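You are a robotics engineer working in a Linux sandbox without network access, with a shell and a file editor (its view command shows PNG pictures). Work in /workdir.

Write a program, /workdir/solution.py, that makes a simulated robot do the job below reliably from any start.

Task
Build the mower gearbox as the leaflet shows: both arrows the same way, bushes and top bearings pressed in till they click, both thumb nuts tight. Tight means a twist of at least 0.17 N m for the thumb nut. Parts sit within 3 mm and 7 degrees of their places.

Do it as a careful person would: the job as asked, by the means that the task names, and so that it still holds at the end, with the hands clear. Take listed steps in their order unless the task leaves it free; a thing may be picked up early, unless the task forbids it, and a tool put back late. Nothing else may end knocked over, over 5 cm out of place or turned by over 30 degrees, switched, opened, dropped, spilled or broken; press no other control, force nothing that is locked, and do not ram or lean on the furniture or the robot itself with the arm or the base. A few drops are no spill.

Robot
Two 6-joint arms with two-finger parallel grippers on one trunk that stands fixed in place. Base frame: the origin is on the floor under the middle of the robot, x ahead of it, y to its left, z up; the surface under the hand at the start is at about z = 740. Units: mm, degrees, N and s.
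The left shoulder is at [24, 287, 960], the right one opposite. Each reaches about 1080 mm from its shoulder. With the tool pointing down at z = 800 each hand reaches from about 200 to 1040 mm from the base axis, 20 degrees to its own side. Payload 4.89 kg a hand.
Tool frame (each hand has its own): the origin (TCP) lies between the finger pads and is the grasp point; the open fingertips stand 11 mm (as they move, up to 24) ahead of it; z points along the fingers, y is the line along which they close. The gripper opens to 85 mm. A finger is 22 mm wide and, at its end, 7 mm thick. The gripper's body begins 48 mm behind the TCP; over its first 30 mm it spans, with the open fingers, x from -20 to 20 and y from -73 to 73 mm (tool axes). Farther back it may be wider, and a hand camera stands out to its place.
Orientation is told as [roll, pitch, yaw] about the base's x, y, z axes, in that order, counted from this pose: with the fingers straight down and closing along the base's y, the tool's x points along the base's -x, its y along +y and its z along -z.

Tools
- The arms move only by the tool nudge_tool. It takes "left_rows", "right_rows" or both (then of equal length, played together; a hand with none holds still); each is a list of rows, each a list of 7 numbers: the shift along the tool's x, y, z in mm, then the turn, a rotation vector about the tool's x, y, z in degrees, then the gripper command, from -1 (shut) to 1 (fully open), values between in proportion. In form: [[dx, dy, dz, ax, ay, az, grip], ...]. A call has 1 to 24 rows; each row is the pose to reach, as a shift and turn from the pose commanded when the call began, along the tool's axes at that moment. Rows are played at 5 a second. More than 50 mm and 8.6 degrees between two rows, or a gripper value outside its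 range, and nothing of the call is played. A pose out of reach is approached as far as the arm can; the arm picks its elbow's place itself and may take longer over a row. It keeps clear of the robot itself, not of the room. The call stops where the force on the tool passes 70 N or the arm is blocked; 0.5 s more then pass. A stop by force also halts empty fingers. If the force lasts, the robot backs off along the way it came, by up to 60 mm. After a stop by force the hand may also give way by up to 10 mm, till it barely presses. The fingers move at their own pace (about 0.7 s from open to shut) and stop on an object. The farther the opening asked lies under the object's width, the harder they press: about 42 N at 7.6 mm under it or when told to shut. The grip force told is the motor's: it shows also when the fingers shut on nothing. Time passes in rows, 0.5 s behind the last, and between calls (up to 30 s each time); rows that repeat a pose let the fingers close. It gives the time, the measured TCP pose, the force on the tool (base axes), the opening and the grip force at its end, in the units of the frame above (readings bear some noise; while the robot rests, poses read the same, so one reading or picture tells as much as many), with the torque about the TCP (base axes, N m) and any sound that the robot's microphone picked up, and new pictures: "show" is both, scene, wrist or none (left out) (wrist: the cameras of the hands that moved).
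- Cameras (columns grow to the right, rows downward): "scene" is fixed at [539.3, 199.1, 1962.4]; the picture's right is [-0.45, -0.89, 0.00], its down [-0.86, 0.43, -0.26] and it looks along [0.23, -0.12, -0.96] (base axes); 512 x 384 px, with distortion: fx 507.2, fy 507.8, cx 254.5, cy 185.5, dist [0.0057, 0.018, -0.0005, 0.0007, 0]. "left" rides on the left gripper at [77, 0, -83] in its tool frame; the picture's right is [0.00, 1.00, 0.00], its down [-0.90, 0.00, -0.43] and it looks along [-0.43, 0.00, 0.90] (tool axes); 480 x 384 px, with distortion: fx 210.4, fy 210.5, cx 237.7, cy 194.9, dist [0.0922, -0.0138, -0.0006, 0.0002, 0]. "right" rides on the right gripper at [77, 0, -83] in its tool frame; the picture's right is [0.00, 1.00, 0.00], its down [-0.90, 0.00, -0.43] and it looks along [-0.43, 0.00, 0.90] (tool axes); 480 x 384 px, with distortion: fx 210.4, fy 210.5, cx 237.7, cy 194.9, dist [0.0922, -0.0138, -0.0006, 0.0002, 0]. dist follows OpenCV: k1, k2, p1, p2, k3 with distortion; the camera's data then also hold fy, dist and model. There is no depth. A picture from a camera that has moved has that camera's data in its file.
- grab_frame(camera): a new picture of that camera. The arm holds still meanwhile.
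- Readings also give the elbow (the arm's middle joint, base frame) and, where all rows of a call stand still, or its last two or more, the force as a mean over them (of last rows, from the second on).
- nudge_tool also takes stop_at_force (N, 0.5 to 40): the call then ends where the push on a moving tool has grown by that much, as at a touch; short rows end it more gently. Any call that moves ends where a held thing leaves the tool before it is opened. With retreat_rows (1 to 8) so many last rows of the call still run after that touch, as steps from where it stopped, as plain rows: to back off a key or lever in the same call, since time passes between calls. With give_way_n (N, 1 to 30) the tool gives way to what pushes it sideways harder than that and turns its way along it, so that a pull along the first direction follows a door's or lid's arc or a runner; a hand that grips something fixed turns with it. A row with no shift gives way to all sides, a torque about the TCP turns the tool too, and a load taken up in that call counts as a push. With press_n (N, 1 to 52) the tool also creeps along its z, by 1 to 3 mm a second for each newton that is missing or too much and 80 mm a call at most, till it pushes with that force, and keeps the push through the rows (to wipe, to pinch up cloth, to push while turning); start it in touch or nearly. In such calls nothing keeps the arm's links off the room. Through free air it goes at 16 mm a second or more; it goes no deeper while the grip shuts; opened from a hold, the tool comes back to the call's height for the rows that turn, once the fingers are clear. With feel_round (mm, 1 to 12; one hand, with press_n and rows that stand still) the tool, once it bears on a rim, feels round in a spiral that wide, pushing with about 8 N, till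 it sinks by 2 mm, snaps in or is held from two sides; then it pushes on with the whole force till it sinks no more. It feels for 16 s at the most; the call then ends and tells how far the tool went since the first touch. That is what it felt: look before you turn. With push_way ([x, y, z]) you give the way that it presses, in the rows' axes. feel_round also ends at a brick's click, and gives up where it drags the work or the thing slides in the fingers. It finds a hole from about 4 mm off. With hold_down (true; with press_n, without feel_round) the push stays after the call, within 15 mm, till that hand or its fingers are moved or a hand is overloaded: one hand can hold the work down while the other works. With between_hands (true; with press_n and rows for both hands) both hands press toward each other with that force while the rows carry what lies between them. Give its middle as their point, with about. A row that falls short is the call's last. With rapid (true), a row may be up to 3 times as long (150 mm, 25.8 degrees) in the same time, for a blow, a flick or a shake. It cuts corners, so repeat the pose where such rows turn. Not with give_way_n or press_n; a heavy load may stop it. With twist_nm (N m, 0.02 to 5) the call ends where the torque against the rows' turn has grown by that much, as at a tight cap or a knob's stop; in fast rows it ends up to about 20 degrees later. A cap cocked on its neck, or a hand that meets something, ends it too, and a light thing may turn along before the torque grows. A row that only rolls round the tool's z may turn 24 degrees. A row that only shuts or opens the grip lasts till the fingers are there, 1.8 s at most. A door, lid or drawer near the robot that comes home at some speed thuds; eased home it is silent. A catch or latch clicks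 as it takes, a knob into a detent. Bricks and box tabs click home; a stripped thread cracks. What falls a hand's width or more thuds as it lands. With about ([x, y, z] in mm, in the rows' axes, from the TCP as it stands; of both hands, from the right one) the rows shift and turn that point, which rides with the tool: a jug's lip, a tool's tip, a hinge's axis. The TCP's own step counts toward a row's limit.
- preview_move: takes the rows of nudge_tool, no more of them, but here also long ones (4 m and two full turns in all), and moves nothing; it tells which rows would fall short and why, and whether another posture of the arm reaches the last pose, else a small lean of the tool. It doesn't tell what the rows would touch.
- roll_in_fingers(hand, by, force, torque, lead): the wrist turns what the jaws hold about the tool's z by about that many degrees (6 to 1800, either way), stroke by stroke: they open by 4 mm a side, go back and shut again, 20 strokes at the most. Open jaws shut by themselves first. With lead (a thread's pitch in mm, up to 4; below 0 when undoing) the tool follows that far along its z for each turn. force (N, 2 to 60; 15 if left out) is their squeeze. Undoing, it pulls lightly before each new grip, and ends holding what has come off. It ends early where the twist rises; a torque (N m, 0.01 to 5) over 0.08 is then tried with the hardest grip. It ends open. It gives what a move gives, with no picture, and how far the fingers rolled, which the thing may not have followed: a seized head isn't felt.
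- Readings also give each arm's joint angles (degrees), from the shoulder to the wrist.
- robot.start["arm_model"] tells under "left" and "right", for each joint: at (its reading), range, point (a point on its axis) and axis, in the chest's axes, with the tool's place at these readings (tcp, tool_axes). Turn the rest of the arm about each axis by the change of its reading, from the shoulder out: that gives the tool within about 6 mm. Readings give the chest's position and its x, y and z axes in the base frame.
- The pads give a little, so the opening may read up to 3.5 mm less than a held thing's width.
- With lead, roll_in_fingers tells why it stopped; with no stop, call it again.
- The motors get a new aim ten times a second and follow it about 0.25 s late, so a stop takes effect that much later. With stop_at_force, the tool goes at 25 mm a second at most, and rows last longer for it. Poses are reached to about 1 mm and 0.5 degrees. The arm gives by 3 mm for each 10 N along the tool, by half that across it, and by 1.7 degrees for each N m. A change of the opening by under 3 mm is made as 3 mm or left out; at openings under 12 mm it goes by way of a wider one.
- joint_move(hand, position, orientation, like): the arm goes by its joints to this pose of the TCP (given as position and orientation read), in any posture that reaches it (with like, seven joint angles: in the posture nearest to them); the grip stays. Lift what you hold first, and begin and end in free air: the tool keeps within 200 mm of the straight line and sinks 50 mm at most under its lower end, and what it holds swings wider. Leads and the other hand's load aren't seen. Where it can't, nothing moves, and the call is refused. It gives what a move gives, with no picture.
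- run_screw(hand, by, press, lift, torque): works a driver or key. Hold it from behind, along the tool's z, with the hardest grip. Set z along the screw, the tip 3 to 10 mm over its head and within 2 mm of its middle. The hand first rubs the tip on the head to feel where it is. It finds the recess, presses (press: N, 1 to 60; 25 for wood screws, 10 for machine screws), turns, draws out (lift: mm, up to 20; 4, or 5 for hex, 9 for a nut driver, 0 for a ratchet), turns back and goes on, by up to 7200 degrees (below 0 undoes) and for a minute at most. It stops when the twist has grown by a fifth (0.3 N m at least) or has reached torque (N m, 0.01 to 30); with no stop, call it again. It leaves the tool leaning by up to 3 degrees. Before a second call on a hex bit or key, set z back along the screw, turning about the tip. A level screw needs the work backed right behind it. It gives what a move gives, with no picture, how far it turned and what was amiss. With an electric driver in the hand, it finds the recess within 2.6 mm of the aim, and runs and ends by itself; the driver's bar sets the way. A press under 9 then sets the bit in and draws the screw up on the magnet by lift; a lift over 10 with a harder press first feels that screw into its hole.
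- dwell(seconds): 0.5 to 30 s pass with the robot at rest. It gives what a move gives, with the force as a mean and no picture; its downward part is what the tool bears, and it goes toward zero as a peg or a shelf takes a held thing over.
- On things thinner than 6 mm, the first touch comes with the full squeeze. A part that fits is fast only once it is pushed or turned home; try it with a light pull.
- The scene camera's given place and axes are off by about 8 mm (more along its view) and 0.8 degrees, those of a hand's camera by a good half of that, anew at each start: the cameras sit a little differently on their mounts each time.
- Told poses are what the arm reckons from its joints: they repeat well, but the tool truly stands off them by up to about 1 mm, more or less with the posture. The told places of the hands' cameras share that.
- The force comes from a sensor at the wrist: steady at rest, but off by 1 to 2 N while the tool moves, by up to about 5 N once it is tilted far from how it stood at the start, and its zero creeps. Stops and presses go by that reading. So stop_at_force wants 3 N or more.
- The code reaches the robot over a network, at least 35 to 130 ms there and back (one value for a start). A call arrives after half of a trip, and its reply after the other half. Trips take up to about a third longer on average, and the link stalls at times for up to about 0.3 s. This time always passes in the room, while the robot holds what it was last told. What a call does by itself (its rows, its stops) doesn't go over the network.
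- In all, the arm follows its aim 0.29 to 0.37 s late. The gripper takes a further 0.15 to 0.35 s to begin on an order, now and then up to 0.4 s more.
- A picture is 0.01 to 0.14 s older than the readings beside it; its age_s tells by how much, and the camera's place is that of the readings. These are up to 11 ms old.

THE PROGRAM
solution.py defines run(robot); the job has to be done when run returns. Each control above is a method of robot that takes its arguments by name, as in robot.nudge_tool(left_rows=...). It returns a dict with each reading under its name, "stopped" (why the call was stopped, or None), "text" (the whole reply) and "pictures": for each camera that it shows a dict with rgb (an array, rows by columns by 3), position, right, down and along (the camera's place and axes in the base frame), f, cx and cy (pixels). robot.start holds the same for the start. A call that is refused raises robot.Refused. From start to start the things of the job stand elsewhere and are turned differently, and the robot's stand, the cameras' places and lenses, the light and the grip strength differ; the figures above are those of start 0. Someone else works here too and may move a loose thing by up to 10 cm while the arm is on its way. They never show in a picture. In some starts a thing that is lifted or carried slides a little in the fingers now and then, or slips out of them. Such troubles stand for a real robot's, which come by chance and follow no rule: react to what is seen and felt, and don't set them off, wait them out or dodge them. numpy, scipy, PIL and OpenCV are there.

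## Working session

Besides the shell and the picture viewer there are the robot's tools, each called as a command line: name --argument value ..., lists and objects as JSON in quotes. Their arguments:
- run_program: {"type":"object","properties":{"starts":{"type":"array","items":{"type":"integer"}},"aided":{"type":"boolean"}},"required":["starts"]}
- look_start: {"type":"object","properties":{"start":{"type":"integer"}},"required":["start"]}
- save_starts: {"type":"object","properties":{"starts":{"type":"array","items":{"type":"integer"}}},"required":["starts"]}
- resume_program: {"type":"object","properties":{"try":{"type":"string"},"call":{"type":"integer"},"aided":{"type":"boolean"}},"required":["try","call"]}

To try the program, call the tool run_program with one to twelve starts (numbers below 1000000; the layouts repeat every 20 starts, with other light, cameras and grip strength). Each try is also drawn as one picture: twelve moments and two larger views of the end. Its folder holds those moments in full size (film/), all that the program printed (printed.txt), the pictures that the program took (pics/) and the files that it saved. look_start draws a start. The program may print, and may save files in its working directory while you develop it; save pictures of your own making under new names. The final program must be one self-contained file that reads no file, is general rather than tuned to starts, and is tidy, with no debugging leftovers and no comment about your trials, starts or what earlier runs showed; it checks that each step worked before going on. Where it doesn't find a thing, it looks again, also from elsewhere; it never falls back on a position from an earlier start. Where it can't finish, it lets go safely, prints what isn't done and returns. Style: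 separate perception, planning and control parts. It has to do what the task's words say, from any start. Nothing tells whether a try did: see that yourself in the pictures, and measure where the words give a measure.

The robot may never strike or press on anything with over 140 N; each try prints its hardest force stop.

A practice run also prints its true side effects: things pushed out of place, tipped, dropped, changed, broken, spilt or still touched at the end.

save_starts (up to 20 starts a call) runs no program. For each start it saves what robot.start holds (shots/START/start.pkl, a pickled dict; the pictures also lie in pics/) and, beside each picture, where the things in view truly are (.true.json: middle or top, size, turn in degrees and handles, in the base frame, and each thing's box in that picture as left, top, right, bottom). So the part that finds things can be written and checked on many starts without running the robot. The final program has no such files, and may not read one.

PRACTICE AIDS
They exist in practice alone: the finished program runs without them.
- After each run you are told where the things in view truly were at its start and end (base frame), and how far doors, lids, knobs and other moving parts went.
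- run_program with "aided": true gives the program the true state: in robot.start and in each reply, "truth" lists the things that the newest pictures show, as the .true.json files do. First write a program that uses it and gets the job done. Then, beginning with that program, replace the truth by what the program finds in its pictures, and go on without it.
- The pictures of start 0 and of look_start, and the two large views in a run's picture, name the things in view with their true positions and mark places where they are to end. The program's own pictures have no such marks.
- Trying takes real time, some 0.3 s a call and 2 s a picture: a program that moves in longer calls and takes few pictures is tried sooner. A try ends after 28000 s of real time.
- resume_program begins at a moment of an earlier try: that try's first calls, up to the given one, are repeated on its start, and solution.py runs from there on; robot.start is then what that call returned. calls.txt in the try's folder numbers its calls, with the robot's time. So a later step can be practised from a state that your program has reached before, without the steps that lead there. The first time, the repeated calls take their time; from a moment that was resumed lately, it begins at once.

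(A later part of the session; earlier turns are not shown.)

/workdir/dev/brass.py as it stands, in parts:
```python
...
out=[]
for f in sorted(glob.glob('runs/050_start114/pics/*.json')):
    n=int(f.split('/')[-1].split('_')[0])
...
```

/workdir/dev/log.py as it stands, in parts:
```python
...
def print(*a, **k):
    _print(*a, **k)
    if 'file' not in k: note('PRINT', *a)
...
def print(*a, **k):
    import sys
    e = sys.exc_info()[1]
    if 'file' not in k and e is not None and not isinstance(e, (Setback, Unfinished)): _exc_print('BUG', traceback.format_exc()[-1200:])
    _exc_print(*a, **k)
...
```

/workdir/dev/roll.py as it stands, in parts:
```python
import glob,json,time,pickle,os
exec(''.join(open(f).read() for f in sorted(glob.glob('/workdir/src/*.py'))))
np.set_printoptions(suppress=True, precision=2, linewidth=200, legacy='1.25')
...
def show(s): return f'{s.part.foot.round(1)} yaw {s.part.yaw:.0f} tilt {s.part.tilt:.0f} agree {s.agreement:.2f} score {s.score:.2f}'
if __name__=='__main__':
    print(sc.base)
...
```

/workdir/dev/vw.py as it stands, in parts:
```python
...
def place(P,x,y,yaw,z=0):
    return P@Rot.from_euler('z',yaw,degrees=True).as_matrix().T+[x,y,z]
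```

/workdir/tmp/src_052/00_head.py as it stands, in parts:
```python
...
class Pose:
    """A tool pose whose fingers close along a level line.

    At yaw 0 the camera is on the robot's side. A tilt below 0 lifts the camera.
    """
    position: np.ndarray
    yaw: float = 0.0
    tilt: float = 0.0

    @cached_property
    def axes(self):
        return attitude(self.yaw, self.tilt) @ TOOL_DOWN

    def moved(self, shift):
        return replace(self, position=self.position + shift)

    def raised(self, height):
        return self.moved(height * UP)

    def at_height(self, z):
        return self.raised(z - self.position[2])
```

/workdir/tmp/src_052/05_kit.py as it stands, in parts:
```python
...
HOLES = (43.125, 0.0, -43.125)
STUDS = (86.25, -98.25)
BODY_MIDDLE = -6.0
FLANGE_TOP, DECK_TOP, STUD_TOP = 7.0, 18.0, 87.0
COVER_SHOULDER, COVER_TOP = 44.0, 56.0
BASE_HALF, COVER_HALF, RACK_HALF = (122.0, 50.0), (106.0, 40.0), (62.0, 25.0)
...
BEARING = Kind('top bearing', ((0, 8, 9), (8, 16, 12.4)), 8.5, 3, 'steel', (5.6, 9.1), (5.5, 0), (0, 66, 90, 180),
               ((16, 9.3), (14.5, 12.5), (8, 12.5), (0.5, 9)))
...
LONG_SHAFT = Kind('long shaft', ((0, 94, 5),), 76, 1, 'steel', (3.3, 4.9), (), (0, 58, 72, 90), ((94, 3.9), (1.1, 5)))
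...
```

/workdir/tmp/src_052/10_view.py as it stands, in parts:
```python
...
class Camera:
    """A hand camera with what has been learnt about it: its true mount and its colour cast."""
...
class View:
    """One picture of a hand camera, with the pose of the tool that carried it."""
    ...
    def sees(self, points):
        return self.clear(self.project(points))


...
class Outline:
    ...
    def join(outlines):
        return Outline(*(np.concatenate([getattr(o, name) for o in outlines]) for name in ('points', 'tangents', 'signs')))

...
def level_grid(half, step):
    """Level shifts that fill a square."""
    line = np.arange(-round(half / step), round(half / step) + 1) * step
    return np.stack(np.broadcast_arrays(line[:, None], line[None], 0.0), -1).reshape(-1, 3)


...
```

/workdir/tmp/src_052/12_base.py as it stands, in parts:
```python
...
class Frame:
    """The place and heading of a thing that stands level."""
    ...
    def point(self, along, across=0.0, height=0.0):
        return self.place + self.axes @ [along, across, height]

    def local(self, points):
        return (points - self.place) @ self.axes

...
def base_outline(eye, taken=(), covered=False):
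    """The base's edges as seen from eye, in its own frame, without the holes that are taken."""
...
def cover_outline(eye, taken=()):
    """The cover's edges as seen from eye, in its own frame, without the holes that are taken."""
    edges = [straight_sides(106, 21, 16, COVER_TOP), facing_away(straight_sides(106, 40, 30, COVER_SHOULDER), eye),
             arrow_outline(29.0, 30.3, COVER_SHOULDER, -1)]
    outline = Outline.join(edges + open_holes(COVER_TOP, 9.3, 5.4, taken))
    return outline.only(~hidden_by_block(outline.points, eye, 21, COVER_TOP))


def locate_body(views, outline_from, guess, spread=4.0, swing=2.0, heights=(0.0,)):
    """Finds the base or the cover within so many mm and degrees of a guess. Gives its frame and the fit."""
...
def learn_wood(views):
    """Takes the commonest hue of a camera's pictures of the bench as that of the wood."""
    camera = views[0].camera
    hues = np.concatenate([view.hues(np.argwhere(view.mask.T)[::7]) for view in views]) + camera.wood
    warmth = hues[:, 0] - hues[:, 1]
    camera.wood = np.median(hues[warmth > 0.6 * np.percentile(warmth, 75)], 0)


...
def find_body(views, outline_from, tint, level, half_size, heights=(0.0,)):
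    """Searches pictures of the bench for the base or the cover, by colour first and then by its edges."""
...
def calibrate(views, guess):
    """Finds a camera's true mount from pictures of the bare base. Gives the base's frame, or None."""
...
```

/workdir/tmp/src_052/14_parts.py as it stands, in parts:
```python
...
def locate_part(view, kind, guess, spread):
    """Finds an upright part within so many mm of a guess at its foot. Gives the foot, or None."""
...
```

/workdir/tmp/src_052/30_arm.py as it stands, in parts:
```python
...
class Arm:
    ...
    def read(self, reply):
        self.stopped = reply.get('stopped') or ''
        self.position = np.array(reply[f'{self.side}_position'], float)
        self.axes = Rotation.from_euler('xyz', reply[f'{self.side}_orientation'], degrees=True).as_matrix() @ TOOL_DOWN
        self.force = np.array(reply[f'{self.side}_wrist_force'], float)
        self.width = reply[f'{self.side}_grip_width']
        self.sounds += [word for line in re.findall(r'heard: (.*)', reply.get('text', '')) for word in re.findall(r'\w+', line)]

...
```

```bash
cd /workdir; cat > dev/offs.py <<'E'
import glob,json,time,pickle,os,sys
exec(''.join(open(f).read() for f in sorted(glob.glob('/workdir/src/*.py'))))
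np.set_printoptions(suppress=True, precision=2, linewidth=200, legacy='1.25')
M=Rotation.from_matrix(np.array([[0,1,0],[-0.9,0,-0.43],[-0.43,0,0.9]]).T).as_matrix()
def study(D):
    cams={'left':Camera(),'right':Camera()}
    def load(f,op=85):
        j=json.load(open(f)); j['rgb']=cv2.imread(f[:-5]+'.png')[...,::-1].copy()
        A=Rotation.from_matrix(np.array([j['right'],j['down'],j['along']]).T).as_matrix()@M.T
        return View(j,cams[f.split('_')[-1][:-5]],np.array(j['position'])-A@[77,0,-83],A,op)
    fs=[f for f in sorted(glob.glob(D+'/pics/*.json')) if 'scene' not in f and '/000_' not in f and 'true' not in f]
    runs=[list(g) for _,g in itertools.groupby(fs,key=lambda f:f.split('_')[-1])]
    R,L=[load(f) for f in runs[0]],[load(f) for f in runs[1][:len(runs[0])]]
    learn_wood(R); learn_wood(L)
    b=find_body(R+L, base_outline, greyness, 12, BASE_HALF, (-12.0, -6.0, 0.0, 6.0, 12.0))
    ok=calibrate([load(f) for f in runs[1][len(runs[0]):]],b),calibrate([load(f) for f in runs[2][:8]],b)
    pickle.dump((cams['left'].error,cams['right'].error),open('tmp/cal_'+D.split('/')[-1]+'.pkl','wb'))
    vs=[load(f,40) for f in fs[-10:]]
    taken=HOLES+STUDS
    cov=find_body(vs,lambda e:cover_outline(e,taken),redness,DECK_TOP+COVER_SHOULDER,COVER_HALF,(18.0,))
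    out=[D.split('/')[-1]+f' cal {[o is not None for o in ok]}']
    for f,v in list(zip(fs[-10:],vs))[-5:]:
        if not v.sees(cov.point(BODY_MIDDLE,0,40)+level_grid(60,20)).mean()>0.6: continue
        c,cf=locate_body([v],lambda e:cover_outline(e,taken),Frame(np.r_[cov.place[:2],758],cov.yaw),6,2)
        bb,bf=locate_body([v],lambda e:base_outline(e,taken,True),Frame(np.r_[c.place[:2],740],c.yaw),4,2)
        p=locate_part(v,BEARING,np.r_[c.point(HOLES[0])[:2],806],3)
        s=locate_part(v,LONG_SHAFT,np.r_[c.point(HOLES[0])[:2],747],3)
        o=lambda q: None if q is None else bb.local(q)[:2]-[HOLES[0],0]
        out.append(f'   {f.split("/")[-1][:-5]} base {bf.share:.2f}/{bf.count} cover {cf.share:.2f} at pulley hole {o(c.point(HOLES[0]))} bearing {o(p)} shaft top {o(s)}')
    return '\n'.join(out)
def safe(D):
    try: return study(D)
    except Exception as e: return D+' failed '+repr(e)
if __name__=='__main__':
    from multiprocessing import Pool
    for r in Pool(4).imap(safe,sys.argv[1:]): print(r,flush=True)
E
nproc; python3 dev/offs.py runs/052_start*
```

```text
2
052_start200 cal [True, True]
   595_left base 0.17/5 cover 0.95 at pulley hole [-7.81 -4.6 ] bearing [-6.28 -4.4 ] shaft top None
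   623_right base 0.96/76 cover 0.94 at pulley hole [-1.01  1.79] bearing [-0.29  1.77] shaft top [-0.78  1.45]
052_start201 cal [True, True]
   594_right base 0.00/0 cover 0.93 at pulley hole [ 8.11 -5.25] bearing [ 9.23 -5.15] shaft top None
   618_right base 0.98/83 cover 0.93 at pulley hole [-0.26  1.62] bearing [0.43 1.75] shaft top None
   621_right base 0.00/0 cover 0.98 at pulley hole [ 8.12 -5.24] bearing [ 9.4 -5.1] shaft top [ 7.46 -4.62]
052_start202 cal [True, True]
   637_right base 0.00/0 cover 0.84 at pulley hole [-11.14   4.94] bearing [-10.78   4.48] shaft top None
   663_right base 0.70/57 cover 0.69 at pulley hole [-1.33  2.42] bearing [-0.45  2.76] shaft top [-0.84  2.65]
   666_right base 0.00/0 cover 0.85 at pulley hole [-11.14   4.94] bearing [-10.     5.24] shaft top [-8.76  3.9 ]
052_start203 cal [True, True]
   603_right base 0.00/0 cover 0.73 at pulley hole [ 9.05 -4.13] bearing [ 9.87 -4.03] shaft top None
   628_right base 0.78/62 cover 0.66 at pulley hole [0.49 1.65] bearing [0.62 2.2 ] shaft top None
   632_right base 0.00/0 cover 0.81 at pulley hole [ 9.05 -4.12] bearing [ 9.79 -3.83] shaft top None
052_start204 cal [True, True]
   563_right base 0.00/0 cover 0.99 at pulley hole [11.13  0.98] bearing None shaft top None
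   589_right base 0.78/63 cover 0.94 at pulley hole [-1.41 -0.28] bearing [-0.48 -0.12] shaft top [-2.02 -0.28]
   592_right base 0.00/0 cover 0.97 at pulley hole [11.13  0.98] bearing [12.16  1.15] shaft top [12.    1.09]
052_start205 cal [True, True]
   604_right base 0.00/0 cover 0.99 at pulley hole [ 7.35 11.09] bearing [ 8.69 11.19] shaft top None
   633_right base 1.00/42 cover 0.90 at pulley hole [-1.52  0.52] bearing [-0.39  0.54] shaft top None
   636_right base 0.26/11 cover 0.97 at pulley hole [ 7.4  11.14] bearing [ 8.43 11.11] shaft top None
052_start206 cal [True, True]
   565_right base 0.00/0 cover 0.96 at pulley hole [ 6.74 -6.48] bearing [ 7.83 -6.33] shaft top None
   591_right base 1.00/83 cover 0.92 at pulley hole [-0.52 -0.33] bearing [ 0.38 -0.1 ] shaft top None
   594_right base 0.00/0 cover 0.91 at pulley hole [ 6.74 -6.48] bearing [ 7.72 -6.33] shaft top None
052_start207 cal [True, True]
   554_right base 0.37/11 cover 0.94 at pulley hole [ -0.7  -10.56] bearing [  0.6  -10.34] shaft top None
   581_right base 0.80/65 cover 0.97 at pulley hole [-1.5  -1.72] bearing [-0.32 -1.69] shaft top [-0.6  -1.13]
   584_right base 0.41/11 cover 0.98 at pulley hole [ -1.19 -12.97] bearing [  0.09 -12.96] shaft top [  1.85 -12.26]
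052_start208 cal [True, True]
   597_right base 0.00/0 cover 0.91 at pulley hole [ 7.86 -5.51] bearing [ 8.72 -5.3 ] shaft top None
   624_right base 0.74/62 cover 0.77 at pulley hole [-1.69 -0.77] bearing [-0.73 -0.59] shaft top [-2.09 -1.14]
   627_right base 1.00/1 cover 0.93 at pulley hole [1.67 0.19] bearing [2.64 0.2 ] shaft top [ 2.28 -0.05]
052_start209 cal [True, True]
   539_right base 0.00/0 cover 0.94 at pulley hole [7.11 2.02] bearing [8.25 1.9 ] shaft top None
   568_right base 1.00/77 cover 0.93 at pulley hole [-1.82  0.75] bearing [-0.78  0.73] shaft top None
   571_right base 0.00/0 cover 0.91 at pulley hole [6.   3.89] bearing [7.   3.93] shaft top None
052_start214 cal [True, True]
   693_right base 0.00/0 cover 0.85 at pulley hole [ 8.6  -4.71] bearing [ 9.64 -4.38] shaft top None
   720_right base 0.86/71 cover 0.82 at pulley hole [-1.8  -1.37] bearing [-0.78 -1.25] shaft top None
   723_right base 1.00/1 cover 0.85 at pulley hole [ 8.07 -1.14] bearing [11.01 -0.21] shaft top [ 9.21 -0.76]
052_start218 cal [True, True]
   617_right base 0.95/38 cover 0.88 at pulley hole [-1.24 -0.41] bearing [-0.52 -0.23] shaft top [ 0.05 -0.27]
   620_right base 0.00/0 cover 0.94 at pulley hole [ 8.47 -4.86] bearing [ 9.7  -4.73] shaft top [ 9.79 -4.85]
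```

```bash
cd /workdir; cat > dev/pul.py <<'E'
import numpy as np
np.set_printoptions(suppress=True, precision=1, linewidth=200)
# start: base x y yaw, cover x y, pulley x y, nut, nut (true end places from the reports)
T='''106 749 -26 -79 749 -25 738 23 767 -116 731 64
110 751 49 -87 750 48 748 98 746 141 756 -43
111 719 5 173 720 5 768 -1 627 17 810 -6
112 769 45 -41 770 45 733 77 839 -15 700 105
113 712 -84 88 712 -84 710 -134 716 8 709 -176
115 778 7 -83 777 6 770 55 767 98 789 -84
116 744 -1 134 745 0 779 -35 809 -67 680 65
117 733 21 180 734 22 783 21 641 21 825 20
118 770 17 -90 771 19 771 68 771 109 770 -75
119 750 5 172 751 5 800 -3 659 19 841 -8
130 748 47 -87 749 47 746 96 753 -45 744 139
142 789 -56 60 789 -57 765 -100 834 24 743 -136
146 748 -20 -79 748 -20 738 27 766 -110 730 70
118 772 17 -90 772 18 772 67 772 109 772 -75
146 750 -20 -79 750 -20 740 27 768 -110 733 71
120 747 -14 2 747 -15 697 -17 655 -18 839 -11
121 777 7 -87 777 6 774 54 772 99 781 -85
122 789 -57 60 789 -57 765 -99 834 23 743 -137
123 772 -22 -95 772 -22 776 27 764 -113 781 70
124 733 18 -124 732 18 760 58 681 -58 785 94
125 750 3 180 750 3 799 2 658 3 842 3
127 753 81 -39 754 82 715 113 825 24 681 139
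128 771 21 -87 771 22 768 70 776 -71 766 113
129 819 -157 -176 819 -157 868 -154 727 -163 911 -150
138 811 50 -90 811 50 811 99 812 142 811 -42
200 749 -14 2 750 -14 702 -17 657 -18 841 -10
201 775 -3 -88 775 -3 773 46 771 89 779 -95
202 787 -57 61 788 -56 764 -98 832 23 742 -137
203 773 -22 -95 773 -22 777 27 765 -113 782 70
204 735 19 -124 736 18 762 59 684 -58 787 95
205 742 -6 179 742 -6 792 -6 834 -7 650 -5
206 749 -19 -79 748 -19 739 29 767 -109 730 71
207 753 81 -39 754 80 715 111 825 24 681 138
208 773 20 -87 773 20 770 70 778 -72 768 112
209 819 -156 -176 818 -156 868 -152 727 -163 911 -150
214 771 17 -91 772 16 774 64 774 109 769 -75
218 779 8 -90 778 8 779 56 779 100 778 -84'''
R=[]
for l in T.split('\n'):
    s,bx,by,yaw,cx,cy,px,py,*n=map(float,l.split()); n=np.reshape(n,(2,2)); a=np.radians(yaw+180); u=np.array([np.cos(a),np.sin(a)])
    d=n[0]-n[1]; d*=np.sign(d@u); u=(u+d/np.linalg.norm(d)); u/=np.linalg.norm(u); A=np.array([u,[-u[1],u[0]]])
    m=(np.array([bx,by])+n.sum(0))/3
    c,p=A@([cx,cy]-m),A@([px,py]-m)-[49.125,0]; R.append([*c,*p,np.linalg.norm(p)]); 
    if np.linalg.norm(p)>1.4: print(int(s),'cover',c,'pulley',p,round(np.linalg.norm(p),1))
R=np.array(R); print(len(R),'mean',R.mean(0),'sd',R.std(0),'max',np.abs(R).max(0))
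E
python3 dev/pul.py
```

```text
106 cover [ 1.  -0.2] pulley [1.1 1.3] 1.7
115 cover [-0.9  1.1] pulley [-0.5  2.1] 2.2
118 cover [ 2.  -0.7] pulley [ 1.9 -0.5] 1.9
119 cover [ 1.  -0.2] pulley [ 1.6 -1.1] 1.9
142 cover [0.7 0.8] pulley [0.8 1.3] 1.6
146 cover [-0.3  0.4] pulley [-1.3  1.3] 1.8
121 cover [-1.  -0.3] pulley [-2.1  0.3] 2.1
200 cover [-1.  0.] pulley [-2.   1.2] 2.3
202 cover [-1.4  0.4] pulley [-2.1 -0.1] 2.1
214 cover [-1.  -0.7] pulley [-2.1 -1.6] 2.6
37 mean [-0.1  0.1 -0.2  0.3  1.1] sd [0.8 0.6 1.  0.8 0.6] max [2.  1.3 2.1 2.1 2.6]
```

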